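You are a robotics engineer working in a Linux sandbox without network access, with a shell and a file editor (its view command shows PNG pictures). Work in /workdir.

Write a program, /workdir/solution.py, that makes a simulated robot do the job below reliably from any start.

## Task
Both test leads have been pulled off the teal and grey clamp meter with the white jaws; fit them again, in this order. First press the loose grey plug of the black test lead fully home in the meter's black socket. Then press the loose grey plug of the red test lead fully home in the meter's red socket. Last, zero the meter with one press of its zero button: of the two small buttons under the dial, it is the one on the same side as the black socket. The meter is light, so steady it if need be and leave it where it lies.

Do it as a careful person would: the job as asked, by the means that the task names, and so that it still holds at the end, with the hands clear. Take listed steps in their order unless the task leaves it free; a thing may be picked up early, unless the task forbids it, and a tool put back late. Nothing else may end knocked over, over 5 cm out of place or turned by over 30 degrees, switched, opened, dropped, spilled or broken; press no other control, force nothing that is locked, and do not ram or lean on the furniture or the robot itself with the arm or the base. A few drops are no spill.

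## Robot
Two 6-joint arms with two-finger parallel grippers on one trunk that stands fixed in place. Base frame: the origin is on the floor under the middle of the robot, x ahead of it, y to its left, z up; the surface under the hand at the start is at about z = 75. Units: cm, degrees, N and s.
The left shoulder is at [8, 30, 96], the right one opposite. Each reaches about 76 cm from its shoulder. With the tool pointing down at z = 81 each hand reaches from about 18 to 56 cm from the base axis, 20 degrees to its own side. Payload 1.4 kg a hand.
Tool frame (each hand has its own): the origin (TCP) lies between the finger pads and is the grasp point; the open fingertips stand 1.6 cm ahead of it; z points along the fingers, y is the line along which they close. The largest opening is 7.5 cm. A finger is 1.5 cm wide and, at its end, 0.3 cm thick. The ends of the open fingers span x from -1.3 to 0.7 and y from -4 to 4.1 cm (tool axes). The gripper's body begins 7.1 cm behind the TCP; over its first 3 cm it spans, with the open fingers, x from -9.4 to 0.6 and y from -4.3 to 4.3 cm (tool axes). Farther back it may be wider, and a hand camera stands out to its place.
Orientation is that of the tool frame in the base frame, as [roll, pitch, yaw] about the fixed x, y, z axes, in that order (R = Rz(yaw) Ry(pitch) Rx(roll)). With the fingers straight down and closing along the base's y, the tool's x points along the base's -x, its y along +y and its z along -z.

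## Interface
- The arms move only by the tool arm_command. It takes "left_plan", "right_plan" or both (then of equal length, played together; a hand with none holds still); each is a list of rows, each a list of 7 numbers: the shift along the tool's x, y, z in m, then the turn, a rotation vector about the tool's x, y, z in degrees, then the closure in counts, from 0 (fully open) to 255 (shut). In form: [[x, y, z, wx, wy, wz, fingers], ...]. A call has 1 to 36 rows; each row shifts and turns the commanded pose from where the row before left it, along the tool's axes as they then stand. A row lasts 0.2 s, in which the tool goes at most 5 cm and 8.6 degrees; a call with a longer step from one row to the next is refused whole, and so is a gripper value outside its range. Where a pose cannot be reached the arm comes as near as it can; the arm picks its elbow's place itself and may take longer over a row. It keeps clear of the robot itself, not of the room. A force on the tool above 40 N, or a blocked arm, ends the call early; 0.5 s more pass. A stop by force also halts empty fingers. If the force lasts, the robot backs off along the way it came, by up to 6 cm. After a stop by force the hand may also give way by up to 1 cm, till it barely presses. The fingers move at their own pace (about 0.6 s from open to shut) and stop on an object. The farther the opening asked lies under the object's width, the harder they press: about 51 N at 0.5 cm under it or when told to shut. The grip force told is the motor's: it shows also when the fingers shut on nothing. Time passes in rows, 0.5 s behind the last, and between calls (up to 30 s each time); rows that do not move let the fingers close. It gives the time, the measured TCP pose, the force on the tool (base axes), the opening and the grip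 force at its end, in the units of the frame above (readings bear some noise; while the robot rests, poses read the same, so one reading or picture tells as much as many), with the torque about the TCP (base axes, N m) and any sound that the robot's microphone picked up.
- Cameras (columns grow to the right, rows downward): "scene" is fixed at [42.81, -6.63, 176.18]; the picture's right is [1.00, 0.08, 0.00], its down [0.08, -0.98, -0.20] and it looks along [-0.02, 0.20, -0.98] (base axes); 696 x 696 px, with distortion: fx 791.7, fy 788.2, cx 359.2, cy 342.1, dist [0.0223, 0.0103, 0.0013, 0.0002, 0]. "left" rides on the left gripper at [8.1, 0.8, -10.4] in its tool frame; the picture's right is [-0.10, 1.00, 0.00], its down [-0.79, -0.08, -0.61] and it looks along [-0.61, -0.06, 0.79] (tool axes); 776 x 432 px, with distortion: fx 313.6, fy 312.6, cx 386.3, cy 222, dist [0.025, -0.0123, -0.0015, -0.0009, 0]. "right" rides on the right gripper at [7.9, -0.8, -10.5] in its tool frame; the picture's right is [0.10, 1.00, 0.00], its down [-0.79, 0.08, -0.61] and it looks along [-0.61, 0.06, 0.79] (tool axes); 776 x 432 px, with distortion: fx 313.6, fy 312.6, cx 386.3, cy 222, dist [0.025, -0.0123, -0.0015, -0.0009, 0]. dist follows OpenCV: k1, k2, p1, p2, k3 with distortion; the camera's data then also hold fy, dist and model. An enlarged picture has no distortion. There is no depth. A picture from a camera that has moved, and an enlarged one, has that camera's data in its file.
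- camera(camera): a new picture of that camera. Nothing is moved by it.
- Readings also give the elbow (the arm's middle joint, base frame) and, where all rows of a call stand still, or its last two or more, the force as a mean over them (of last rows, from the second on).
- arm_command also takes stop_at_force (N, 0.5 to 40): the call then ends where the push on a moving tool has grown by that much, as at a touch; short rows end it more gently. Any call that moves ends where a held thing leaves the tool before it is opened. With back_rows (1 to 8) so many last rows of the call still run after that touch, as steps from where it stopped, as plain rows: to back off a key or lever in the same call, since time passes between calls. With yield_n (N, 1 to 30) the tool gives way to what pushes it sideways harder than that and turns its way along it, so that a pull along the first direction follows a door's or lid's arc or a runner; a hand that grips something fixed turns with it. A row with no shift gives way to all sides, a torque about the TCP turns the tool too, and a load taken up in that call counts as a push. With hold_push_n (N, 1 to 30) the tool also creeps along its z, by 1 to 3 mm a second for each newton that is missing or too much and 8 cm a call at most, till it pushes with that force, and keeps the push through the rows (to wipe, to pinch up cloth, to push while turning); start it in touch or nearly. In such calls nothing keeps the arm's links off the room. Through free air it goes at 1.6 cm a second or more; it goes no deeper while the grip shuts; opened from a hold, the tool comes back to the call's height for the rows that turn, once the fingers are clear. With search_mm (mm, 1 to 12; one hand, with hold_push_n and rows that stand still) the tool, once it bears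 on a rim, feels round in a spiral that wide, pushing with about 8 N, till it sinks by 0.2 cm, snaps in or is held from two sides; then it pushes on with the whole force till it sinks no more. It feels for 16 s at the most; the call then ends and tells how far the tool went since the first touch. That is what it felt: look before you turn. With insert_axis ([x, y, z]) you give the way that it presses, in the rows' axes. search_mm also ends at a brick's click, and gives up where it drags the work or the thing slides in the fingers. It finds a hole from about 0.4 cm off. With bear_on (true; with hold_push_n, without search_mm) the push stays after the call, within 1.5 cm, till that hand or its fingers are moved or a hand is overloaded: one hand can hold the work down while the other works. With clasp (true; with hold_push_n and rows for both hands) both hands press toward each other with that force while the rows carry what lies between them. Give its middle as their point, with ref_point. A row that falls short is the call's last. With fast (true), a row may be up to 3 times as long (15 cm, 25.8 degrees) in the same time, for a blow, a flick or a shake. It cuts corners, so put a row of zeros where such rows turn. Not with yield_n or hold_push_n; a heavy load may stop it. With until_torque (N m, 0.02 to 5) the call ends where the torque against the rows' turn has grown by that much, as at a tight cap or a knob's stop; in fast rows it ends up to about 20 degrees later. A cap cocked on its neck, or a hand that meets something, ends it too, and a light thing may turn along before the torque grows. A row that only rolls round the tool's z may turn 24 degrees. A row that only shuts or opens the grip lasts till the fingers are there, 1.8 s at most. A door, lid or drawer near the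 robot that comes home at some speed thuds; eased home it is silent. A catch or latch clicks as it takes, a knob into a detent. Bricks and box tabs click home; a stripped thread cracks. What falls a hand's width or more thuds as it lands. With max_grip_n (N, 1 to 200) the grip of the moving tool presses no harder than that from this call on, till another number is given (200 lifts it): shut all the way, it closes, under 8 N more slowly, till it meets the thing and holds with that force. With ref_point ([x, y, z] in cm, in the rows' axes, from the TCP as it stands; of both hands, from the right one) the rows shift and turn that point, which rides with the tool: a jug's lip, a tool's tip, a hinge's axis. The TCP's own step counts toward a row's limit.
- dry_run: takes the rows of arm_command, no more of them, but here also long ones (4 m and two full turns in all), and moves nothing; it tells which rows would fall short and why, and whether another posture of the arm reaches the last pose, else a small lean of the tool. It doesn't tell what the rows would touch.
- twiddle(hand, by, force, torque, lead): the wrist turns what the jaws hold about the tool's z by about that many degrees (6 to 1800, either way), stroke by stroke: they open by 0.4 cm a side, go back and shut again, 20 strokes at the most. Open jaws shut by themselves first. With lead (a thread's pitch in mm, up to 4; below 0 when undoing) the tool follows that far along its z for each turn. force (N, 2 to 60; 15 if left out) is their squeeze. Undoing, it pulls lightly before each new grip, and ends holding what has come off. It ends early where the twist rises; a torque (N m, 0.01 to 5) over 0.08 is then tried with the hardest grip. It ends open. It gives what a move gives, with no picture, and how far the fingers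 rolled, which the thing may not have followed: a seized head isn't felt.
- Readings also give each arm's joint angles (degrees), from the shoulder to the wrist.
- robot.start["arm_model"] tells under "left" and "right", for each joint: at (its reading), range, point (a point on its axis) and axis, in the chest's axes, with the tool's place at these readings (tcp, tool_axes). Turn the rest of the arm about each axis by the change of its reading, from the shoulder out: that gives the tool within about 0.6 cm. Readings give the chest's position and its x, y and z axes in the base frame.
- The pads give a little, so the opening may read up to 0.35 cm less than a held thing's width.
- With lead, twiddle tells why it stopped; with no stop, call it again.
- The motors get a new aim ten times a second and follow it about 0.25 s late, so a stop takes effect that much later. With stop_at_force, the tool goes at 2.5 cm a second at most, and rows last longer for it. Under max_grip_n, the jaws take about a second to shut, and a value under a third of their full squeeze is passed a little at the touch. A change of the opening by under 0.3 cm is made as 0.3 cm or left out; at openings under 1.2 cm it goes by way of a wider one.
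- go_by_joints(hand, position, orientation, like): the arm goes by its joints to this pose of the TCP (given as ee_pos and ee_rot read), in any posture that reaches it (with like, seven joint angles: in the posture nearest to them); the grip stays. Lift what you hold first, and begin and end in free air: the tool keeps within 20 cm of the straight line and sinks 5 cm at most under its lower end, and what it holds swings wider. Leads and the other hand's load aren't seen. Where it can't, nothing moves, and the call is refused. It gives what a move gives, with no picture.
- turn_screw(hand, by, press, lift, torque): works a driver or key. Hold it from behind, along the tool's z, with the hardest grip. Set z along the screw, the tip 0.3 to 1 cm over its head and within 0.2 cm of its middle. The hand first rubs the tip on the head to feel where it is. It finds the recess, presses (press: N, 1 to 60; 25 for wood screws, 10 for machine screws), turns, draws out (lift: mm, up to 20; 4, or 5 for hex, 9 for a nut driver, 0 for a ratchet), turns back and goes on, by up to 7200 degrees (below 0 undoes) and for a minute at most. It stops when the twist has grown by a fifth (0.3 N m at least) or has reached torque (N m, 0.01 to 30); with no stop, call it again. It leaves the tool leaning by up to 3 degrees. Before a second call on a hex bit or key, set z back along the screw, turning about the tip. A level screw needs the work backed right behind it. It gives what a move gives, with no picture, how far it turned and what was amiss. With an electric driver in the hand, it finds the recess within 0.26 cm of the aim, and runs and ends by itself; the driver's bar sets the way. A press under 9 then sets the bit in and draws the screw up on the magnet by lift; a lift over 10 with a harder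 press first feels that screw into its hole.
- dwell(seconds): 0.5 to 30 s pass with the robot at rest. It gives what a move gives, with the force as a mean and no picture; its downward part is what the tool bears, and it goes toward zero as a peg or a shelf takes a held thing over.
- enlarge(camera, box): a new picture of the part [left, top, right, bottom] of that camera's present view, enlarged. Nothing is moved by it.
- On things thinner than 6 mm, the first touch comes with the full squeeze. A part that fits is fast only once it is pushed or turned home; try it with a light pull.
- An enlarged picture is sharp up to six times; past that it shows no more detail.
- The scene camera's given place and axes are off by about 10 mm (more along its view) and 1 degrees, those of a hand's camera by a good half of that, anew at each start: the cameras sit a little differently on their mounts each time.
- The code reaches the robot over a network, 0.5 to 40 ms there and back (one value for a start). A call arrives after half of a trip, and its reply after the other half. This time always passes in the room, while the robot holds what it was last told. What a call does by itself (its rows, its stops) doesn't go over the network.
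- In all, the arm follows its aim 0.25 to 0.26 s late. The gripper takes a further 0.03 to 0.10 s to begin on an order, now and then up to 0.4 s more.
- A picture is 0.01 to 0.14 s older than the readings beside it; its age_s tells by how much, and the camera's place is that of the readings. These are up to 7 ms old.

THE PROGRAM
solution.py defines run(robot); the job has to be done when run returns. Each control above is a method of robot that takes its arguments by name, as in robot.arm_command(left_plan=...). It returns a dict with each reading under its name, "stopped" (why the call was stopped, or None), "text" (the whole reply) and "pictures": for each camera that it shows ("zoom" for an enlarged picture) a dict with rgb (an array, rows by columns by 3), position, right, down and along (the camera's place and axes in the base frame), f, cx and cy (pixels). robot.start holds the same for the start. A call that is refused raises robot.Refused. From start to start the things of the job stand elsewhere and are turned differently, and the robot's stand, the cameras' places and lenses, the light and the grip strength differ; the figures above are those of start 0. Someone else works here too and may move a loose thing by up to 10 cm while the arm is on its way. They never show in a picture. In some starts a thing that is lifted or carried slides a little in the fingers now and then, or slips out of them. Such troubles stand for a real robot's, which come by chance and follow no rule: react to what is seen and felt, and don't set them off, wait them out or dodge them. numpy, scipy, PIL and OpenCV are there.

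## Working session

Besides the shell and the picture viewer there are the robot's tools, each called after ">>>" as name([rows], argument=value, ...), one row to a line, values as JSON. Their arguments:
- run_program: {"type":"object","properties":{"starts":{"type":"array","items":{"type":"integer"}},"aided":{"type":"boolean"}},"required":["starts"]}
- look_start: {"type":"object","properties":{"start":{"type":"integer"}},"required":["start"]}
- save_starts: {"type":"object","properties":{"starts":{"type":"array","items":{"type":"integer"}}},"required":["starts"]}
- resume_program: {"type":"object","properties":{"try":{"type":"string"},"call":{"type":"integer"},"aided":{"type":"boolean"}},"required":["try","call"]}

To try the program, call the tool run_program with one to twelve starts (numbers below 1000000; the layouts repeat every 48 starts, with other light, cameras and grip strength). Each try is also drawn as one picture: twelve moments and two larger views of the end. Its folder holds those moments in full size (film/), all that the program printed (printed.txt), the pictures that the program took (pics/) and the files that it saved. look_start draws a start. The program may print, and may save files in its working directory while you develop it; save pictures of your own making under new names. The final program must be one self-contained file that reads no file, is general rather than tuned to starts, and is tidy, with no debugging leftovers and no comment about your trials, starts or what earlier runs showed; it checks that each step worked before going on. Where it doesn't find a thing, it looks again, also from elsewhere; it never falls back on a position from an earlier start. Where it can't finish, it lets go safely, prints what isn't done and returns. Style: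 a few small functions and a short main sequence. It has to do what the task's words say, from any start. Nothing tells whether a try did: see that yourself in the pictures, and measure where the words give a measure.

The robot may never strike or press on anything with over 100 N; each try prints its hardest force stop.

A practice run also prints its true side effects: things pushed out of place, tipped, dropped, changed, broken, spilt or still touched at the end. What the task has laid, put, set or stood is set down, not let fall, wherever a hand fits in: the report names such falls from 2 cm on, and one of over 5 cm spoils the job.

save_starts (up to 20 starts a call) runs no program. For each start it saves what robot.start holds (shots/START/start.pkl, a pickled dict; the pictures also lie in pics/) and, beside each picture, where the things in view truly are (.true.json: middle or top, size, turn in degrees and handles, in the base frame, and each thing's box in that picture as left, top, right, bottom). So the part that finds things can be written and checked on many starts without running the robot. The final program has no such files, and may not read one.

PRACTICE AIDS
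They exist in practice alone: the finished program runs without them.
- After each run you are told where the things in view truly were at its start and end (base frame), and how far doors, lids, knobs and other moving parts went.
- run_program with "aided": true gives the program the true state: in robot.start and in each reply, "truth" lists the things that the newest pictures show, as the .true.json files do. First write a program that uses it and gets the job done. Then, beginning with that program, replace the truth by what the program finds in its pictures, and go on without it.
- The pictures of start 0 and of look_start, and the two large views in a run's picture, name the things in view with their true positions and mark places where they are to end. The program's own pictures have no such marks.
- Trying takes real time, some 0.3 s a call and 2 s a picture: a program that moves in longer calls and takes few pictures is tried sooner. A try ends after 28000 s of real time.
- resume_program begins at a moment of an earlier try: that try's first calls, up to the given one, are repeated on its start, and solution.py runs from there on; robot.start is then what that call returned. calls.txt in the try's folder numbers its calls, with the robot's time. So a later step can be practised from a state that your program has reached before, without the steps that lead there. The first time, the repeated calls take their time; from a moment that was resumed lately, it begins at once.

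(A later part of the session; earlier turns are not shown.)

>>> run_program(starts=[58,87,93,90,75,60,84,71,74,76,77,80])

```text
start 58: the program ran to its end; ended at 805 s after 462 calls; force stops 0; side effects: meter red plug is still touched; picture: runs/031_start58/film.png
truly, at the start (base frame, cm): black meter plug middle [43.4, 20.8, 76.3], turned 123.0 degrees; clamp meter middle [54.5, 1.4, 76.5], turned 90.0 degrees; red meter plug middle [38.3, 4.4, 75.6], turned 109.0 degrees; meter zero button middle [60.9, 0.3, 78.1], slid to -0.0 (shut 0.0, open 0.1); needle post six middle [39.5, -35.5, 78.7], turned to 0.0 degrees (shut 0.0, open 25.0); probe needle four middle [42.2, -35.4, 78.9], slid to 0.0 (shut 0.0, open 1.2); needle post seven middle [38.1, -35.4, 78.7], turned to 0.0 degrees (shut 0.0, open 25.0); needle post five middle [40.9, -35.5, 78.7], turned to 0.0 degrees (shut 0.0, open 25.0); needle point three middle [44.6, -33.0, 78.8], turned to 0.2 degrees (shut 0.0, open -6.0); needle post four middle [42.4, -35.7, 78.7], turned to 0.0 degrees (shut 0.0, open 25.0); circuit board middle [43.6, -26.6, 78.6], turned 177.0 degrees; needle point two middle [45.9, -33.2, 78.8], turned to 0.2 degrees (shut 0.0, open -6.0); probe station middle [42.8, -30.5, 76.4], turned 176.0 degrees; needle post three middle [43.9, -35.8, 78.7], turned to 0.0 degrees (shut 0.0, open 25.0); board holder middle [43.6, -26.6, 77.9], turned 177.0 degrees; needle point one middle [46.9, -33.2, 78.8], turned to 0.2 degrees (shut 0.0, open -6.0)
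truly, at the end (base frame, cm): black meter plug middle [65.2, -0.4, 79.7], turned -66.0 degrees; clamp meter middle [54.3, 1.5, 76.5], turned 90.0 degrees; red meter plug middle [65.2, 1.9, 78.9], turned -14.0 degrees; meter zero button middle [60.7, 0.4, 78.1], slid to -0.0 (shut 0.0, open 0.1); meter hold button middle [60.7, 2.6, 78.1], slid to -0.0 (shut 0.0, open 0.1); meter dial middle [57.7, 1.5, 78.5], turned to 35.0 degrees (shut 0.0, open 105.0); clamp jaw trigger middle [51.3, -1.7, 76.5], turned to -0.0 degrees (shut 0.0, open 18.0); rechargeable battery middle [70.0, 14.5, 76.0], turned 90.0 degrees; battery tray middle [70.0, 17.5, 75.4], turned -180.0 degrees; rechargeable battery middle [70.0, 18.5, 76.0], turned 90.0 degrees; cartridge fuse middle [59.5, 20.0, 75.3], turned -11.0 degrees; small usb plug middle [62.1, -12.7, 76.0], turned -73.0 degrees; rechargeable battery middle [70.0, 20.5, 76.0], turned 90.0 degrees; debug adapter middle [51.6, -11.3, 76.4], turned -180.0 degrees; probe needle seven middle [36.8, -39.1, 78.9], slid to 0.0 (shut 0.0, open 1.2); probe needle six middle [38.3, -39.5, 79.0], slid to 0.0 (shut 0.0, open 1.2)
truly, parts that move: meter zero button slides from 0 (shut) to 1 (open) mm: -0 at the start, -0 to -0 on the way, -0 at the end; needle post six turns from 0 (shut) to 25 (open) degrees: 0 at the start, 0 to 0 on the way, 0 at the end; probe needle four slides from 0 (shut) to 12 (open) mm: 0 at the start, 0 to 0 on the way, 0 at the end; needle post seven turns from 0 (shut) to 25 (open) degrees: 0 at the start, 0 to 0 on the way, 0 at the end; needle post five turns from 0 (shut) to 25 (open) degrees: 0 at the start, 0 to 0 on the way, 0 at the end; needle point three turns from 0 (shut) to -6 (open) degrees: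 0.2 at the start, 0.2 to 0.2 on the way, 0.2 at the end; needle post four turns from 0 (shut) to 25 (open) degrees: 0 at the start, 0 to 0 on the way, 0 at the end; needle point two turns from 0 (shut) to -6 (open) degrees: 0.2 at the start, 0.2 to 0.2 on the way, 0.2 at the end

start 87: the program ran to its end; ended at 205 s after 144 calls; force stops 0; side effects: none; picture: runs/031_start87/film.png
truly, at the start (base frame, cm): black meter plug middle [31.5, 5.1, 76.4], turned -30.0 degrees; clamp meter middle [45.6, 10.0, 76.5], turned 38.0 degrees; red meter plug middle [31.2, -10.6, 75.7], turned 45.0 degrees; meter zero button middle [48.7, 4.3, 78.1], slid to -0.0 (shut 0.0, open 0.1); circuit board middle [43.6, -31.6, 78.6], turned 177.0 degrees; board holder middle [43.6, -31.6, 77.9], turned 177.0 degrees; probe station middle [42.8, -35.5, 76.4], turned 176.0 degrees; needle point three middle [44.6, -38.0, 78.8], turned to 0.2 degrees (shut 0.0, open -6.0); red hook-up wire middle [46.8, -23.6, 78.3]; blue hook-up wire middle [46.3, -23.4, 78.1]; needle point two middle [45.9, -38.2, 78.8], turned to 0.2 degrees (shut 0.0, open -6.0); black hook-up wire middle [47.0, -23.6, 78.0]; probe needle four middle [42.2, -40.4, 78.9], slid to 0.0 (shut 0.0, open 1.2); needle post six middle [39.5, -40.5, 78.7], turned to 0.0 degrees (shut 0.0, open 25.0); needle post seven middle [38.1, -40.4, 78.7], turned to 0.0 degrees (shut 0.0, open 25.0); needle post five middle [40.9, -40.5, 78.7], turned to 0.0 degrees (shut 0.0, open 25.0)
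truly, at the end (base frame, cm): black meter plug middle [51.5, 0.4, 79.7], turned -89.0 degrees; clamp meter middle [45.6, 10.1, 76.5], turned 38.0 degrees; red meter plug middle [53.7, 1.5, 79.0], turned -30.0 degrees; meter zero button middle [48.7, 4.3, 78.1], slid to -0.0 (shut 0.0, open 0.1); probe needle seven middle [36.8, -44.1, 78.9], slid to 0.0 (shut 0.0, open 1.2); probe needle six middle [38.3, -44.5, 79.0], slid to 0.0 (shut 0.0, open 1.2); needle post seven middle [38.1, -40.4, 78.7], turned to 0.0 degrees (shut 0.0, open 25.0); probe needle five middle [39.2, -44.4, 78.9], slid to 0.0 (shut 0.0, open 1.2); needle post six middle [39.5, -40.5, 78.7], turned to 0.0 degrees (shut 0.0, open 25.0); needle post five middle [40.9, -40.5, 78.7], turned to 0.0 degrees (shut 0.0, open 25.0); probe needle three middle [42.0, -45.6, 79.0], slid to 0.0 (shut 0.0, open 0.4); probe needle four middle [42.2, -40.4, 78.9], slid to 0.0 (shut 0.0, open 1.2); test lead clip middle [43.6, -46.4, 79.7], turned 176.0 degrees; needle post four middle [42.4, -40.7, 78.7], turned to 0.0 degrees (shut 0.0, open 25.0); probe needle two middle [43.8, -45.6, 79.0], slid to 0.0 (shut 0.0, open 0.4); red test lead middle [35.2, -57.5, 75.9]
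truly, parts that move: meter zero button slides from 0 (shut) to 1 (open) mm: -0 at the start, -0 to 1 on the way, -0 at the end; needle point three turns from 0 (shut) to -6 (open) degrees: 0.2 at the start, 0.2 to 0.2 on the way, 0.2 at the end; needle point two turns from 0 (shut) to -6 (open) degrees: 0.2 at the start, 0.2 to 0.2 on the way, 0.2 at the end; probe needle four slides from 0 (shut) to 12 (open) mm: 0 at the start, 0 to 0 on the way, 0 at the end; needle post six turns from 0 (shut) to 25 (open) degrees: 0 at the start, 0 to 0 on the way, 0 at the end; needle post seven turns from 0 (shut) to 25 (open) degrees: 0 at the start, 0 to 0 on the way, 0 at the end; needle post five turns from 0 (shut) to 25 (open) degrees: 0 at the start, 0 to 0 on the way, 0 at the end; probe needle seven slides from 0 (shut) to 12 (open) mm: 0 at the start, 0 to 0 on the way, 0 at the end

start 93: the program ran to its end; ended at 818 s after 409 calls; force stops 0; side effects: none; picture: runs/031_start93/film.png
truly, at the start (base frame, cm): black meter plug middle [35.3, -8.4, 76.4], turned -15.0 degrees; clamp meter middle [55.5, 2.3, 76.6], turned 3.0 degrees; red meter plug middle [48.4, -19.2, 75.7], turned -58.0 degrees; meter zero button middle [54.7, -4.2, 78.4], slid to -0.0 (shut 0.0, open 0.1); red test probe middle [43.1, -28.0, 75.6], turned -87.0 degrees; black test probe middle [46.0, -26.7, 75.6], turned -85.0 degrees; circuit board middle [48.6, -36.6, 78.6], turned 177.0 degrees; board holder middle [48.6, -36.6, 77.9], turned 177.0 degrees; blue hook-up wire middle [51.3, -28.4, 78.1]; red hook-up wire middle [51.8, -28.6, 78.3]; black hook-up wire middle [52.0, -28.6, 78.0]; orange hook-up wire middle [52.5, -28.8, 77.7]; teal hook-up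 wire middle [52.8, -28.9, 77.4]; probe station middle [47.8, -40.5, 76.4], turned 176.0 degrees; black meter lead middle [39.7, -23.9, 71.9]; needle post seven middle [43.1, -45.4, 78.7], turned to 0.0 degrees (shut 0.0, open 25.0)
truly, at the end (base frame, cm): black meter plug middle [32.9, -3.4, 74.4], turned -45.0 degrees; clamp meter middle [54.6, 2.9, 76.6], turned -9.0 degrees; red meter plug middle [48.4, -19.2, 75.7], turned -58.0 degrees; meter zero button middle [52.6, -3.2, 78.4], slid to -0.0 (shut 0.0, open 0.1); probe needle seven middle [41.8, -49.1, 78.9], slid to 0.0 (shut 0.0, open 1.2); needle post seven middle [43.1, -45.4, 78.7], turned to 0.0 degrees (shut 0.0, open 25.0); probe needle six middle [43.3, -49.5, 79.0], slid to 0.0 (shut 0.0, open 1.2); needle post six middle [44.5, -45.5, 78.7], turned to 0.0 degrees (shut 0.0, open 25.0); probe needle five middle [44.2, -49.4, 78.9], slid to 0.0 (shut 0.0, open 1.2); needle post five middle [45.9, -45.5, 78.7], turned to 0.0 degrees (shut 0.0, open 25.0); probe needle four middle [47.2, -45.4, 78.9], slid to 0.0 (shut 0.0, open 1.2); needle post four middle [47.4, -45.7, 78.7], turned to 0.0 degrees (shut 0.0, open 25.0); probe needle three middle [47.0, -50.6, 79.0], slid to 0.0 (shut 0.0, open 0.4); test lead clip middle [48.6, -51.4, 79.7], turned 176.0 degrees; needle post three middle [48.9, -45.8, 78.7], turned to 0.0 degrees (shut 0.0, open 25.0); probe needle two middle [48.8, -50.6, 79.0], slid to 0.0 (shut 0.0, open 0.4)
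truly, parts that move: meter zero button slides from 0 (shut) to 1 (open) mm: -0 at the start, -0 to -0 on the way, -0 at the end; needle post seven turns from 0 (shut) to 25 (open) degrees: 0 at the start, 0 to 0 on the way, 0 at the end; ribbon cable turns from 0 (shut) to 80 (open) degrees: -0.1 at the start, -0.1 to -0.1 on the way, -0.1 at the end; probe needle seven slides from 0 (shut) to 12 (open) mm: 0 at the start, 0 to 0 on the way, 0 at the end; probe needle six slides from 0 (shut) to 12 (open) mm: 0 at the start, 0 to 0 on the way, 0 at the end; needle post six turns from 0 (shut) to 25 (open) degrees: 0 at the start, 0 to 0 on the way, 0 at the end; probe needle five slides from 0 (shut) to 12 (open) mm: 0 at the start, 0 to 0 on the way, 0 at the end; needle post five turns from 0 (shut) to 25 (open) degrees: 0 at the start, 0 to 0 on the way, 0 at the end

start 90: the program ran to its end; ended at 646 s after 471 calls; force stops 0; side effects: none; picture: runs/031_start90/film.png
truly, at the start (base frame, cm): black meter plug middle [35.1, 8.2, 76.4], turned 116.0 degrees; clamp meter middle [53.6, 5.0, 76.5], turned 1.0 degrees; red meter plug middle [31.8, -8.8, 75.5], turned 123.0 degrees; meter zero button middle [52.7, -1.4, 78.1], slid to -0.0 (shut 0.0, open 0.1); needle post six middle [39.5, -35.5, 78.7], turned to 0.0 degrees (shut 0.0, open 25.0); probe needle four middle [42.2, -35.4, 78.9], slid to 0.0 (shut 0.0, open 1.2); needle post seven middle [38.1, -35.4, 78.7], turned to 0.0 degrees (shut 0.0, open 25.0); needle point three middle [44.6, -33.0, 78.8], turned to 0.2 degrees (shut 0.0, open -6.0); needle post five middle [40.9, -35.5, 78.7], turned to 0.0 degrees (shut 0.0, open 25.0); circuit board middle [43.6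, -26.6, 78.6], turned 177.0 degrees; needle post four middle [42.4, -35.7, 78.7], turned to 0.0 degrees (shut 0.0, open 25.0); probe station middle [42.8, -30.5, 76.4], turned 176.0 degrees; board holder middle [43.6, -26.6, 77.9], turned 177.0 degrees; needle point two middle [45.9, -33.2, 78.8], turned to 0.2 degrees (shut 0.0, open -6.0); needle post three middle [43.9, -35.8, 78.7], turned to 0.0 degrees (shut 0.0, open 25.0); needle point one middle [46.9, -33.2, 78.8], turned to 0.2 degrees (shut 0.0, open -6.0)
truly, at the end (base frame, cm): black meter plug middle [53.6, -3.4, 79.7], turned 50.0 degrees; clamp meter middle [53.7, 5.2, 76.5], turned 3.0 degrees; red meter plug middle [55.8, -6.4, 79.0], turned -48.0 degrees; meter zero button middle [52.9, -1.3, 78.1], slid to -0.0 (shut 0.0, open 0.1); probe needle seven middle [36.8, -39.1, 78.9], slid to 0.0 (shut 0.0, open 1.2); probe needle six middle [38.3, -39.5, 79.0], slid to 0.0 (shut 0.0, open 1.2); probe needle five middle [39.2, -39.4, 78.9], slid to 0.0 (shut 0.0, open 1.2); red test lead middle [35.2, -52.5, 75.9]; needle post seven middle [38.1, -35.4, 78.7], turned to 0.0 degrees (shut 0.0, open 25.0); probe needle three middle [42.0, -40.6, 79.0], slid to 0.0 (shut 0.0, open 0.4); needle post six middle [39.5, -35.5, 78.7], turned to 0.0 degrees (shut 0.0, open 25.0); test lead clip middle [43.6, -41.4, 79.7], turned 176.0 degrees; needle post five middle [40.9, -35.5, 78.7], turned to 0.0 degrees (shut 0.0, open 25.0); probe needle two middle [43.8, -40.6, 79.0], slid to 0.0 (shut 0.0, open 0.4); probe needle four middle [42.2, -35.4, 78.9], slid to 0.0 (shut 0.0, open 1.2); crocodile clip lever middle [41.7, -44.0, 75.7], turned to -0.0 degrees (shut 0.0, open 20.0)
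truly, parts that move: meter zero button slides from 0 (shut) to 1 (open) mm: -0 at the start, -0 to 1 on the way, -0 at the end; needle post six turns from 0 (shut) to 25 (open) degrees: 0 at the start, 0 to 0 on the way, 0 at the end; probe needle four slides from 0 (shut) to 12 (open) mm: 0 at the start, 0 to 0 on the way, 0 at the end; needle post seven turns from 0 (shut) to 25 (open) degrees: 0 at the start, 0 to 0 on the way, 0 at the end; needle point three turns from 0 (shut) to -6 (open) degrees: 0.2 at the start, 0.2 to 0.2 on the way, 0.2 at the end; needle post five turns from 0 (shut) to 25 (open) degrees: 0 at the start, 0 to 0 on the way, 0 at the end; needle post four turns from 0 (shut) to 25 (open) degrees: 0 at the start, 0 to 0 on the way, 0 at the end; needle point two turns from 0 (shut) to -6 (open) degrees: 0.2 at the start, 0.2 to 0.2 on the way, 0.2 at the end

start 75: the program ran to its end; ended at 211 s after 153 calls; force stops 0; side effects: none; picture: runs/031_start75/film.png
truly, at the start (base frame, cm): black meter plug middle [39.8, 6.1, 76.3], turned 60.0 degrees; clamp meter middle [42.3, 22.7, 76.8], turned 61.0 degrees; red meter plug middle [30.9, 2.7, 75.6], turned -170.0 degrees; meter zero button middle [47.5, 18.6, 78.4], slid to -0.0 (shut 0.0, open 0.1); needle post six middle [39.5, -35.5, 78.7], turned to 0.0 degrees (shut 0.0, open 25.0); needle point three middle [44.6, -33.0, 78.8], turned to 0.2 degrees (shut 0.0, open -6.0); probe needle four middle [42.2, -35.4, 78.9], slid to 0.0 (shut 0.0, open 1.2); needle post seven middle [38.1, -35.4, 78.7], turned to 0.0 degrees (shut 0.0, open 25.0); needle post five middle [40.9, -35.5, 78.7], turned to 0.0 degrees (shut 0.0, open 25.0); circuit board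 middle [43.6, -26.6, 78.6], turned 177.0 degrees; needle post four middle [42.4, -35.7, 78.7], turned to 0.0 degrees (shut 0.0, open 25.0); board holder middle [43.6, -26.6, 77.9], turned 177.0 degrees; probe station middle [42.8, -30.5, 76.4], turned 176.0 degrees; needle point two middle [45.9, -33.2, 78.8], turned to 0.2 degrees (shut 0.0, open -6.0); needle post three middle [43.9, -35.8, 78.7], turned to 0.0 degrees (shut 0.0, open 25.0); needle point one middle [46.9, -33.2, 78.8], turned to 0.2 degrees (shut 0.0, open -6.0)
truly, at the end (base frame, cm): black meter plug middle [53.2, 16.1, 79.8], turned -136.0 degrees; clamp meter middle [44.2, 20.8, 76.8], turned 76.0 degrees; red meter plug middle [54.7, 17.8, 79.1], turned -46.0 degrees; meter zero button middle [50.2, 18.1, 78.3], slid to -0.0 (shut 0.0, open 0.1); probe needle seven middle [36.8, -39.1, 78.9], slid to 0.0 (shut 0.0, open 1.2); probe needle six middle [38.3, -39.5, 79.0], slid to 0.0 (shut 0.0, open 1.2); probe needle five middle [39.2, -39.4, 78.9], slid to 0.0 (shut 0.0, open 1.2); red test lead middle [35.2, -52.5, 75.9]; needle post seven middle [38.1, -35.4, 78.7], turned to 0.0 degrees (shut 0.0, open 25.0); probe needle three middle [42.0, -40.6, 79.0], slid to 0.0 (shut 0.0, open 0.4); needle post six middle [39.5, -35.5, 78.7], turned to 0.0 degrees (shut 0.0, open 25.0); test lead clip middle [43.6, -41.4, 79.7], turned 176.0 degrees; needle post five middle [40.9, -35.5, 78.7], turned to 0.0 degrees (shut 0.0, open 25.0); probe needle two middle [43.8, -40.6, 79.0], slid to 0.0 (shut 0.0, open 0.4); crocodile clip lever middle [41.7, -44.0, 75.7], turned to -0.0 degrees (shut 0.0, open 20.0); probe needle four middle [42.2, -35.4, 78.9], slid to 0.0 (shut 0.0, open 1.2)
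truly, parts that move: meter zero button slides from 0 (shut) to 1 (open) mm: -0 at the start, -0 to 1 on the way, -0 at the end; needle post six turns from 0 (shut) to 25 (open) degrees: 0 at the start, 0 to 0 on the way, 0 at the end; needle point three turns from 0 (shut) to -6 (open) degrees: 0.2 at the start, 0.2 to 0.2 on the way, 0.2 at the end; probe needle four slides from 0 (shut) to 12 (open) mm: 0 at the start, 0 to 0 on the way, 0 at the end; needle post seven turns from 0 (shut) to 25 (open) degrees: 0 at the start, 0 to 0 on the way, 0 at the end; needle post five turns from 0 (shut) to 25 (open) degrees: 0 at the start, 0 to 0 on the way, 0 at the end; needle post four turns from 0 (shut) to 25 (open) degrees: 0 at the start, 0 to 0 on the way, 0 at the end; needle point two turns from 0 (shut) to -6 (open) degrees: 0.2 at the start, 0.2 to 0.2 on the way, 0.2 at the end

start 60: the program ran to its end; ended at 260 s after 170 calls; force stops 0; side effects: none; picture: runs/031_start60/film.png
truly, at the start (base frame, cm): black meter plug middle [30.9, 14.9, 75.8], turned 151.0 degrees; clamp meter middle [50.8, 8.7, 76.5], turned -10.0 degrees; red meter plug middle [40.3, -9.4, 75.7], turned -149.0 degrees; meter zero button middle [48.5, 2.6, 78.1], slid to -0.0 (shut 0.0, open 0.1); circuit board middle [43.6, -31.6, 78.6], turned 177.0 degrees; board holder middle [43.6, -31.6, 77.9], turned 177.0 degrees; probe station middle [42.8, -35.5, 76.4], turned 176.0 degrees; needle point three middle [44.6, -38.0, 78.8], turned to 0.2 degrees (shut 0.0, open -6.0); red hook-up wire middle [46.8, -23.6, 78.3]; blue hook-up wire middle [46.3, -23.4, 78.1]; needle point two middle [45.9, -38.2, 78.8], turned to 0.2 degrees (shut 0.0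, open -6.0); black hook-up wire middle [47.0, -23.6, 78.0]; probe needle four middle [42.2, -40.4, 78.9], slid to 0.0 (shut 0.0, open 1.2); needle post seven middle [38.1, -40.4, 78.7], turned to 0.0 degrees (shut 0.0, open 25.0); needle post six middle [39.5, -40.5, 78.7], turned to 0.0 degrees (shut 0.0, open 25.0); needle post five middle [40.9, -40.5, 78.7], turned to 0.0 degrees (shut 0.0, open 25.0)
truly, at the end (base frame, cm): black meter plug middle [47.1, 0.1, 79.7], turned 115.0 degrees; clamp meter middle [50.7, 8.8, 76.5], turned -9.0 degrees; red meter plug middle [50.0, -3.0, 79.0], turned -72.0 degrees; meter zero button middle [48.6, 2.6, 78.1], slid to -0.0 (shut 0.0, open 0.1); probe needle seven middle [36.8, -44.1, 78.9], slid to 0.0 (shut 0.0, open 1.2); probe needle six middle [38.3, -44.5, 79.0], slid to 0.0 (shut 0.0, open 1.2); probe needle five middle [39.2, -44.4, 78.9], slid to 0.0 (shut 0.0, open 1.2); needle post seven middle [38.1, -40.4, 78.7], turned to 0.0 degrees (shut 0.0, open 25.0); needle post six middle [39.5, -40.5, 78.7], turned to 0.0 degrees (shut 0.0, open 25.0); needle post five middle [40.9, -40.5, 78.7], turned to 0.0 degrees (shut 0.0, open 25.0); probe needle three middle [42.0, -45.6, 79.0], slid to 0.0 (shut 0.0, open 0.4); probe needle four middle [42.2, -40.4, 78.9], slid to 0.0 (shut 0.0, open 1.2); test lead clip middle [43.6, -46.4, 79.7], turned 176.0 degrees; needle post four middle [42.4, -40.7, 78.7], turned to 0.0 degrees (shut 0.0, open 25.0); probe needle two middle [43.8, -45.6, 79.0], slid to 0.0 (shut 0.0, open 0.4); red test lead middle [35.2, -57.5, 75.9]
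truly, parts that move: meter zero button slides from 0 (shut) to 1 (open) mm: -0 at the start, -0 to 0.9 on the way, -0 at the end; needle point three turns from 0 (shut) to -6 (open) degrees: 0.2 at the start, 0.2 to 0.2 on the way, 0.2 at the end; needle point two turns from 0 (shut) to -6 (open) degrees: 0.2 at the start, 0.2 to 0.2 on the way, 0.2 at the end; probe needle four slides from 0 (shut) to 12 (open) mm: 0 at the start, 0 to 0 on the way, 0 at the end; needle post seven turns from 0 (shut) to 25 (open) degrees: 0 at the start, 0 to 0 on the way, 0 at the end; needle post six turns from 0 (shut) to 25 (open) degrees: 0 at the start, 0 to 0 on the way, 0 at the end; needle post five turns from 0 (shut) to 25 (open) degrees: 0 at the start, 0 to 0 on the way, 0 at the end; ribbon cable turns from 0 (shut) to 80 (open) degrees: -0 at the start, -0 to -0 on the way, -0 at the end

start 84: the program ran to its end; ended at 596 s after 388 calls; force stops 0; side effects: none; picture: runs/031_start84/film.png
truly, at the start (base frame, cm): black meter plug middle [43.5, -5.8, 76.1], turned -28.0 degrees; clamp meter middle [51.5, 5.3, 76.5], turned 1.0 degrees; red meter plug middle [31.4, -7.8, 75.6], turned 173.0 degrees; meter zero button middle [50.4, -1.2, 78.1], slid to -0.0 (shut 0.0, open 0.1); red hook-up wire middle [46.8, -28.6, 78.3]; blue hook-up wire middle [46.3, -28.4, 78.1]; circuit board middle [43.6, -36.6, 78.6], turned 177.0 degrees; black hook-up wire middle [47.0, -28.6, 78.0]; board holder middle [43.6, -36.6, 77.9], turned 177.0 degrees; orange hook-up wire middle [47.5, -28.8, 77.7]; red test probe middle [38.1, -28.0, 75.6], turned -87.0 degrees; black test probe middle [41.0, -26.7, 75.6], turned -85.0 degrees; teal hook-up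 wire middle [47.8, -28.9, 77.4]; probe station middle [42.8, -40.5, 76.4], turned 176.0 degrees; needle point three middle [44.6, -43.0, 78.8], turned to 0.2 degrees (shut 0.0, open -6.0); ribbon cable middle [52.2, -27.6, 77.0], turned to 0.1 degrees (shut 0.0, open 80.0)
truly, at the end (base frame, cm): black meter plug middle [47.3, -5.5, 79.7], turned -130.0 degrees; clamp meter middle [50.6, 5.4, 76.5], turned -11.0 degrees; red meter plug middle [49.8, -2.7, 79.0], turned 118.0 degrees; meter zero button middle [48.3, -0.7, 78.1], slid to -0.0 (shut 0.0, open 0.1); probe needle seven middle [36.8, -49.1, 78.9], slid to 0.0 (shut 0.0, open 1.2); needle post seven middle [38.1, -45.4, 78.7], turned to 0.0 degrees (shut 0.0, open 25.0); probe needle six middle [38.3, -49.5, 79.0], slid to 0.0 (shut 0.0, open 1.2); probe needle five middle [39.2, -49.4, 78.9], slid to 0.0 (shut 0.0, open 1.2); needle post six middle [39.5, -45.5, 78.7], turned to 0.0 degrees (shut 0.0, open 25.0); needle post five middle [40.9, -45.5, 78.7], turned to 0.0 degrees (shut 0.0, open 25.0); probe needle four middle [42.2, -45.4, 78.9], slid to 0.0 (shut 0.0, open 1.2); probe needle three middle [42.0, -50.6, 79.0], slid to 0.0 (shut 0.0, open 0.4); needle post four middle [42.4, -45.7, 78.7], turned to 0.0 degrees (shut 0.0, open 25.0); test lead clip middle [43.6, -51.4, 79.7], turned 176.0 degrees; needle post three middle [43.9, -45.8, 78.7], turned to 0.0 degrees (shut 0.0, open 25.0); probe needle two middle [43.8, -50.6, 79.0], slid to 0.0 (shut 0.0, open 0.4)
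truly, parts that move: meter zero button slides from 0 (shut) to 1 (open) mm: -0 at the start, -0 to 0.8 on the way, -0 at the end; needle point three turns from 0 (shut) to -6 (open) degrees: 0.2 at the start, 0.2 to 0.2 on the way, 0.2 at the end; ribbon cable turns from 0 (shut) to 80 (open) degrees: 0.1 at the start, -0.1 to 0.1 on the way, -0.1 at the end; ribbon cable turns from 0 (shut) to 80 (open) degrees: -0.1 at the start, -0.1 to -0.1 on the way, -0.1 at the end; ribbon cable turns from 0 (shut) to 80 (open) degrees: -0 at the start, -0 to -0 on the way, -0 at the end; probe needle seven slides from 0 (shut) to 12 (open) mm: 0 at the start, 0 to 0 on the way, 0 at the end; needle post seven turns from 0 (shut) to 25 (open) degrees: 0 at the start, 0 to 0 on the way, 0 at the end; probe needle six slides from 0 (shut) to 12 (open) mm: 0 at the start, 0 to 0 on the way, 0 at the end

start 71: the program ran to its end; ended at 220 s after 147 calls; force stops 0; side effects: none; picture: runs/031_start71/film.png
truly, at the start (base frame, cm): black meter plug middle [40.1, -0.7, 76.2], turned -162.0 degrees; clamp meter middle [38.7, 8.6, 76.5], turned 76.0 degrees; red meter plug middle [43.8, -7.5, 75.7], turned 145.0 degrees; meter zero button middle [44.7, 6.0, 78.1], slid to -0.0 (shut 0.0, open 0.1); circuit board middle [38.6, -31.6, 78.6], turned 177.0 degrees; board holder middle [38.6, -31.6, 77.9], turned 177.0 degrees; red hook-up wire middle [41.8, -23.6, 78.3]; needle point three middle [39.6, -38.0, 78.8], turned to 0.2 degrees (shut 0.0, open -6.0); needle point two middle [40.9, -38.2, 78.8], turned to 0.2 degrees (shut 0.0, open -6.0); blue hook-up wire middle [41.3, -23.4, 78.1]; black hook-up wire middle [42.0, -23.6, 78.0];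 probe station middle [37.8, -35.5, 76.4], turned 176.0 degrees; needle point one middle [41.9, -38.2, 78.8], turned to 0.2 degrees (shut 0.0, open -6.0); orange hook-up wire middle [42.5, -23.8, 77.7]; teal hook-up wire middle [42.8, -23.9, 77.4]; probe needle four middle [37.2, -40.4, 78.9], slid to 0.0 (shut 0.0, open 1.2)
truly, at the end (base frame, cm): black meter plug middle [47.4, 3.7, 79.7], turned -136.0 degrees; clamp meter middle [38.6, 8.8, 76.5], turned 73.0 degrees; red meter plug middle [50.3, 6.8, 79.0], turned 17.0 degrees; meter zero button middle [44.5, 5.9, 78.1], slid to -0.0 (shut 0.0, open 0.1); probe needle seven middle [31.8, -44.1, 78.9], slid to 0.0 (shut 0.0, open 1.2); probe needle six middle [33.3, -44.5, 79.0], slid to 0.0 (shut 0.0, open 1.2); probe needle five middle [34.2, -44.4, 78.9], slid to 0.0 (shut 0.0, open 1.2); needle post seven middle [33.1, -40.4, 78.7], turned to 0.0 degrees (shut 0.0, open 25.0); needle post six middle [34.5, -40.5, 78.7], turned to 0.0 degrees (shut 0.0, open 25.0); probe needle three middle [37.0, -45.6, 79.0], slid to 0.0 (shut 0.0, open 0.4); needle post five middle [35.9, -40.5, 78.7], turned to 0.0 degrees (shut 0.0, open 25.0); test lead clip middle [38.6, -46.4, 79.7], turned 176.0 degrees; probe needle four middle [37.2, -40.4, 78.9], slid to 0.0 (shut 0.0, open 1.2); needle post four middle [37.4, -40.7, 78.7], turned to 0.0 degrees (shut 0.0, open 25.0); probe needle two middle [38.8, -45.6, 79.0], slid to 0.0 (shut 0.0, open 0.4); needle post three middle [38.9, -40.8, 78.7], turned to 0.0 degrees (shut 0.0, open 25.0)
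truly, parts that move: meter zero button slides from 0 (shut) to 1 (open) mm: -0 at the start, -0 to 0.7 on the way, -0 at the end; needle point three turns from 0 (shut) to -6 (open) degrees: 0.2 at the start, 0.2 to 0.2 on the way, 0.2 at the end; needle point two turns from 0 (shut) to -6 (open) degrees: 0.2 at the start, 0.2 to 0.2 on the way, 0.2 at the end; needle point one turns from 0 (shut) to -6 (open) degrees: 0.2 at the start, 0.2 to 0.2 on the way, 0.2 at the end; probe needle four slides from 0 (shut) to 12 (open) mm: 0 at the start, 0 to 0 on the way, 0 at the end; ribbon cable turns from 0 (shut) to 80 (open) degrees: -0 at the start, -0 to -0 on the way, -0 at the end; ribbon cable turns from 0 (shut) to 80 (open) degrees: -0.1 at the start, -0.1 to -0.1 on the way, -0.1 at the end; ribbon cable turns from 0 (shut) to 80 (open) degrees: 0.1 at the start, 0.1 to 0.1 on the way, 0.1 at the end

start 74: the program ran to its end; ended at 156 s after 129 calls; force stops 0; side effects: none; picture: runs/031_start74/film.png
truly, at the start (base frame, cm): black meter plug middle [29.6, 11.4, 76.3], turned 127.0 degrees; clamp meter middle [48.5, 24.9, 76.5], turned 4.0 degrees; red meter plug middle [47.3, 3.0, 75.5], turned 72.0 degrees; meter zero button middle [47.8, 18.4, 78.1], slid to -0.0 (shut 0.0, open 0.1); needle point three middle [39.6, -33.0, 78.8], turned to 0.2 degrees (shut 0.0, open -6.0); needle point two middle [40.9, -33.2, 78.8], turned to 0.2 degrees (shut 0.0, open -6.0); needle point one middle [41.9, -33.2, 78.8], turned to 0.2 degrees (shut 0.0, open -6.0); circuit board middle [38.6, -26.6, 78.6], turned 177.0 degrees; probe needle four middle [37.2, -35.4, 78.9], slid to 0.0 (shut 0.0, open 1.2); board holder middle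 [38.6, -26.6, 77.9], turned 177.0 degrees; needle post three middle [38.9, -35.8, 78.7], turned to 0.0 degrees (shut 0.0, open 25.0); needle post two middle [40.4, -36.0, 78.7], turned to 0.1 degrees (shut 0.0, open 25.0); needle post four middle [37.4, -35.7, 78.7], turned to 0.0 degrees (shut 0.0, open 25.0); probe station middle [37.8, -30.5, 76.4], turned 176.0 degrees; needle post one middle [41.8, -36.2, 78.7], turned to 0.0 degrees (shut 0.0, open 9.0); needle post five middle [35.9, -35.5, 78.7], turned to 0.0 degrees (shut 0.0, open 25.0)
truly, at the end (base frame, cm): black meter plug middle [47.1, 14.3, 79.7], turned -170.0 degrees; clamp meter middle [48.5, 25.0, 76.5], turned 4.0 degrees; red meter plug middle [52.3, 15.3, 79.0], turned 32.0 degrees; meter zero button middle [47.9, 18.5, 78.1], slid to -0.0 (shut 0.0, open 0.1); probe needle seven middle [31.8, -39.1, 78.9], slid to 0.0 (shut 0.0, open 1.2); probe needle six middle [33.3, -39.5, 79.0], slid to 0.0 (shut 0.0, open 1.2); probe needle five middle [34.2, -39.4, 78.9], slid to 0.0 (shut 0.0, open 1.2); needle post seven middle [33.1, -35.4, 78.7], turned to 0.0 degrees (shut 0.0, open 25.0); probe needle three middle [37.0, -40.6, 79.0], slid to -0.0 (shut 0.0, open 0.4); test lead clip middle [38.6, -41.4, 79.7], turned 176.0 degrees; needle post six middle [34.5, -35.5, 78.7], turned to 0.0 degrees (shut 0.0, open 25.0); red test lead middle [30.2, -52.5, 75.9]; needle post five middle [35.9, -35.5, 78.7], turned to 0.0 degrees (shut 0.0, open 25.0); probe needle two middle [38.8, -40.6, 79.0], slid to 0.0 (shut 0.0, open 0.4); probe needle four middle [37.2, -35.4, 78.9], slid to 0.0 (shut 0.0, open 1.2); needle post four middle [37.4, -35.7, 78.7], turned to 0.0 degrees (shut 0.0, open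 25.0)
truly, parts that move: meter zero button slides from 0 (shut) to 1 (open) mm: -0 at the start, -0 to 1 on the way, -0 at the end; needle point three turns from 0 (shut) to -6 (open) degrees: 0.2 at the start, 0.2 to 0.2 on the way, 0.2 at the end; needle point two turns from 0 (shut) to -6 (open) degrees: 0.2 at the start, 0.2 to 0.2 on the way, 0.2 at the end; needle point one turns from 0 (shut) to -6 (open) degrees: 0.2 at the start, 0.2 to 0.2 on the way, 0.2 at the end; probe needle four slides from 0 (shut) to 12 (open) mm: 0 at the start, 0 to 0 on the way, 0 at the end; needle post three turns from 0 (shut) to 25 (open) degrees: 0 at the start, 0 to 0 on the way, 0 at the end; needle post two turns from 0 (shut) to 25 (open) degrees: 0.1 at the start, 0.1 to 0.1 on the way, 0.1 at the end; needle post four turns from 0 (shut) to 25 (open) degrees: 0 at the start, 0 to 0 on the way, 0 at the end

start 76: the program ran to its end; ended at 707 s after 479 calls; force stops 0; side effects: none; picture: runs/031_start76/film.png
truly, at the start (base frame, cm): black meter plug middle [25.5, -10.1, 75.7], turned 155.0 degrees; clamp meter middle [32.5, -0.5, 76.9], turned 92.0 degrees; red meter plug middle [34.7, -17.2, 75.6], turned 83.0 degrees; meter zero button middle [39.0, -1.3, 78.5], slid to -0.0 (shut 0.0, open 0.1); red hook-up wire middle [41.8, -28.6, 78.3]; blue hook-up wire middle [41.3, -28.4, 78.1]; black hook-up wire middle [42.0, -28.6, 78.0]; orange hook-up wire middle [42.5, -28.8, 77.7]; teal hook-up wire middle [42.8, -28.9, 77.4]; circuit board middle [38.6, -36.6, 78.6], turned 177.0 degrees; board holder middle [38.6, -36.6, 77.9], turned 177.0 degrees; ribbon cable middle [47.2, -27.6, 77.0], turned to 0.1 degrees (shut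 0.0, open 80.0); black test probe middle [36.0, -26.7, 75.6], turned -85.0 degrees; ribbon cable middle [46.4, -25.4, 76.6], turned to -0.0 degrees (shut 0.0, open 80.0); red test probe middle [33.1, -28.0, 75.6], turned -87.0 degrees; ribbon cable middle [49.7, -29.2, 77.2], turned to -0.1 degrees (shut 0.0, open 80.0)
truly, at the end (base frame, cm): black meter plug middle [44.0, -3.5, 80.1], turned -146.0 degrees; clamp meter middle [35.0, -0.2, 76.9], turned 83.0 degrees; red meter plug middle [46.8, -0.8, 79.4], turned 9.0 degrees; meter zero button middle [41.3, -2.1, 78.5], slid to -0.0 (shut 0.0, open 0.1); probe needle seven middle [31.8, -49.1, 78.9], slid to 0.0 (shut 0.0, open 1.2); needle post seven middle [33.1, -45.4, 78.7], turned to 0.0 degrees (shut 0.0, open 25.0); probe needle six middle [33.3, -49.5, 79.0], slid to 0.0 (shut 0.0, open 1.2); needle post six middle [34.5, -45.5, 78.7], turned to 0.0 degrees (shut 0.0, open 25.0); probe needle five middle [34.2, -49.4, 78.9], slid to 0.0 (shut 0.0, open 1.2); needle post five middle [35.9, -45.5, 78.7], turned to 0.0 degrees (shut 0.0, open 25.0); probe needle four middle [37.2, -45.4, 78.9], slid to 0.0 (shut 0.0, open 1.2); needle post four middle [37.4, -45.7, 78.7], turned to 0.0 degrees (shut 0.0, open 25.0); probe needle three middle [37.0, -50.6, 79.0], slid to 0.0 (shut 0.0, open 0.4); needle post three middle [38.9, -45.8, 78.7], turned to 0.0 degrees (shut 0.0, open 25.0); test lead clip middle [38.6, -51.4, 79.7], turned 176.0 degrees; probe needle two middle [38.8, -50.6, 79.0], slid to 0.0 (shut 0.0, open 0.4)
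truly, parts that move: meter zero button slides from 0 (shut) to 1 (open) mm: -0 at the start, -0 to 0.7 on the way, -0 at the end; ribbon cable turns from 0 (shut) to 80 (open) degrees: 0.1 at the start, 0.1 to 0.1 on the way, 0.1 at the end; ribbon cable turns from 0 (shut) to 80 (open) degrees: -0 at the start, -0 to -0 on the way, -0 at the end; ribbon cable turns from 0 (shut) to 80 (open) degrees: -0.1 at the start, -0.1 to -0.1 on the way, -0.1 at the end; ribbon cable turns from 0 (shut) to 80 (open) degrees: -0.1 at the start, -0.1 to -0.1 on the way, -0.1 at the end; probe needle seven slides from 0 (shut) to 12 (open) mm: 0 at the start, 0 to 0 on the way, 0 at the end; needle post seven turns from 0 (shut) to 25 (open) degrees: 0 at the start, 0 to 0 on the way, 0 at the end; probe needle six slides from 0 (shut) to 12 (open) mm: 0 at the start, 0 to 0 on the way, 0 at the end

start 77: the program ran to its end; ended at 197 s after 143 calls; force stops 0; side effects: none; picture: runs/031_start77/film.png
truly, at the start (base frame, cm): black meter plug middle [45.1, -4.3, 76.3], turned 93.0 degrees; clamp meter middle [72.8, -6.7, 76.9], turned -82.0 degrees; red meter plug middle [39.6, -3.5, 75.7], turned -89.0 degrees; meter zero button middle [66.2, -6.4, 78.3], slid to -0.0 (shut 0.0, open 0.1); circuit board middle [48.6, -31.6, 78.6], turned 177.0 degrees; board holder middle [48.6, -31.6, 77.9], turned 177.0 degrees; needle post seven middle [43.1, -40.4, 78.7], turned to 0.0 degrees (shut 0.0, open 25.0); needle post six middle [44.5, -40.5, 78.7], turned to 0.0 degrees (shut 0.0, open 25.0); probe station middle [47.8, -35.5, 76.4], turned 176.0 degrees; red test probe middle [43.1, -23.0, 75.6], turned -87.0 degrees; needle post five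 middle [45.9, -40.5, 78.7], turned to 0.0 degrees (shut 0.0, open 25.0); probe needle four middle [47.2, -40.4, 78.9], slid to 0.0 (shut 0.0, open 1.2); needle point three middle [49.6, -38.0, 78.8], turned to 0.2 degrees (shut 0.0, open -6.0); needle post four middle [47.4, -40.7, 78.7], turned to 0.0 degrees (shut 0.0, open 25.0); black test probe middle [46.0, -21.7, 75.6], turned -85.0 degrees; needle point two middle [50.9, -38.2, 78.8], turned to 0.2 degrees (shut 0.0, open -6.0)
truly, at the end (base frame, cm): black meter plug middle [63.5, -5.7, 79.7], turned 36.0 degrees; clamp meter middle [72.9, -6.7, 76.9], turned -82.0 degrees; red meter plug middle [61.5, -9.7, 79.5], turned -132.0 degrees; meter zero button middle [66.3, -6.4, 78.3], slid to -0.0 (shut 0.0, open 0.1); probe needle seven middle [41.8, -44.1, 78.9], slid to 0.0 (shut 0.0, open 1.2); probe needle six middle [43.3, -44.5, 79.0], slid to 0.0 (shut 0.0, open 1.2); needle post seven middle [43.1, -40.4, 78.7], turned to 0.0 degrees (shut 0.0, open 25.0); probe needle five middle [44.2, -44.4, 78.9], slid to 0.0 (shut 0.0, open 1.2); needle post six middle [44.5, -40.5, 78.7], turned to 0.0 degrees (shut 0.0, open 25.0); needle post five middle [45.9, -40.5, 78.7], turned to 0.0 degrees (shut 0.0, open 25.0); probe needle three middle [47.0, -45.6, 79.0], slid to 0.0 (shut 0.0, open 0.4); probe needle four middle [47.2, -40.4, 78.9], slid to 0.0 (shut 0.0, open 1.2); needle post four middle [47.4, -40.7, 78.7], turned to 0.0 degrees (shut 0.0, open 25.0); red test lead middle [40.2, -57.5, 75.9]; test lead clip middle [48.6, -46.4, 79.7], turned 176.0 degrees; needle post three middle [48.9, -40.8, 78.7], turned to 0.0 degrees (shut 0.0, open 25.0)
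truly, parts that move: meter zero button slides from 0 (shut) to 1 (open) mm: -0 at the start, -0 to 0.6 on the way, -0 at the end; needle post seven turns from 0 (shut) to 25 (open) degrees: 0 at the start, 0 to 0 on the way, 0 at the end; needle post six turns from 0 (shut) to 25 (open) degrees: 0 at the start, 0 to 0 on the way, 0 at the end; needle post five turns from 0 (shut) to 25 (open) degrees: 0 at the start, 0 to 0 on the way, 0 at the end; probe needle four slides from 0 (shut) to 12 (open) mm: 0 at the start, 0 to 0 on the way, 0 at the end; needle point three turns from 0 (shut) to -6 (open) degrees: 0.2 at the start, 0.2 to 0.2 on the way, 0.2 at the end; needle post four turns from 0 (shut) to 25 (open) degrees: 0 at the start, 0 to 0 on the way, 0 at the end; needle point two turns from 0 (shut) to -6 (open) degrees: 0.2 at the start, 0.2 to 0.2 on the way, 0.2 at the end

start 80: the program ran to its end; ended at 170 s after 134 calls; force stops 0; side effects: none; picture: runs/031_start80/film.png
truly, at the start (base frame, cm): black meter plug middle [39.8, 15.5, 76.4], turned 100.0 degrees; clamp meter middle [55.5, -9.7, 76.5], turned -82.0 degrees; red meter plug middle [32.0, -7.7, 75.8], turned -171.0 degrees; meter zero button middle [48.9, -9.5, 78.1], slid to -0.0 (shut 0.0, open 0.1); red hook-up wire middle [41.8, -28.6, 78.3]; blue hook-up wire middle [41.3, -28.4, 78.1]; black hook-up wire middle [42.0, -28.6, 78.0]; orange hook-up wire middle [42.5, -28.8, 77.7]; teal hook-up wire middle [42.8, -28.9, 77.4]; circuit board middle [38.6, -36.6, 78.6], turned 177.0 degrees; board holder middle [38.6, -36.6, 77.9], turned 177.0 degrees; ribbon cable middle [47.2, -27.6, 77.0], turned to 0.1 degrees (shut 0.0, open 80.0); black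 test probe middle [36.0, -26.7, 75.6], turned -85.0 degrees; ribbon cable middle [46.4, -25.4, 76.6], turned to -0.0 degrees (shut 0.0, open 80.0); red test probe middle [33.1, -28.0, 75.6], turned -87.0 degrees; ribbon cable middle [49.7, -29.2, 77.2], turned to -0.1 degrees (shut 0.0, open 80.0)
truly, at the end (base frame, cm): black meter plug middle [44.5, -9.2, 79.7], turned 109.0 degrees; clamp meter middle [55.4, -9.8, 76.5], turned -82.0 degrees; red meter plug middle [44.2, -11.4, 79.0], turned 174.0 degrees; meter zero button middle [48.8, -9.6, 78.1], slid to -0.0 (shut 0.0, open 0.1); probe needle seven middle [31.8, -49.1, 78.9], slid to 0.0 (shut 0.0, open 1.2); needle post seven middle [33.1, -45.4, 78.7], turned to 0.0 degrees (shut 0.0, open 25.0); probe needle six middle [33.3, -49.5, 79.0], slid to 0.0 (shut 0.0, open 1.2); needle post six middle [34.5, -45.5, 78.7], turned to 0.0 degrees (shut 0.0, open 25.0); probe needle five middle [34.2, -49.4, 78.9], slid to 0.0 (shut 0.0, open 1.2); needle post five middle [35.9, -45.5, 78.7], turned to 0.0 degrees (shut 0.0, open 25.0); probe needle four middle [37.2, -45.4, 78.9], slid to 0.0 (shut 0.0, open 1.2); needle post four middle [37.4, -45.7, 78.7], turned to 0.0 degrees (shut 0.0, open 25.0); probe needle three middle [37.0, -50.6, 79.0], slid to 0.0 (shut 0.0, open 0.4); needle post three middle [38.9, -45.8, 78.7], turned to 0.0 degrees (shut 0.0, open 25.0); test lead clip middle [38.6, -51.4, 79.7], turned 176.0 degrees; needle point three middle [39.6, -43.0, 78.8], turned to 0.2 degrees (shut 0.0, open -6.0)
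truly, parts that move: meter zero button slides from 0 (shut) to 1 (open) mm: -0 at the start, -0 to 0.7 on the way, -0 at the end; ribbon cable turns from 0 (shut) to 80 (open) degrees: 0.1 at the start, 0.1 to 0.1 on the way, 0.1 at the end; ribbon cable turns from 0 (shut) to 80 (open) degrees: -0 at the start, -0 to -0 on the way, -0 at the end; ribbon cable turns from 0 (shut) to 80 (open) degrees: -0.1 at the start, -0.1 to -0.1 on the way, -0.1 at the end; ribbon cable turns from 0 (shut) to 80 (open) degrees: -0.1 at the start, -0.1 to -0.1 on the way, -0.1 at the end; meter hold button slides from 0 (shut) to 1 (open) mm: -0 at the start, -0 to -0 on the way, -0 at the end; ribbon cable turns from 0 (shut) to 80 (open) degrees: -0.1 at the start, -0.1 to -0.1 on the way, -0.1 at the end; meter dial turns from 0 (shut) to 105 (open) degrees: 35 at the start, 35 to 35 on the way, 35 at the end
```

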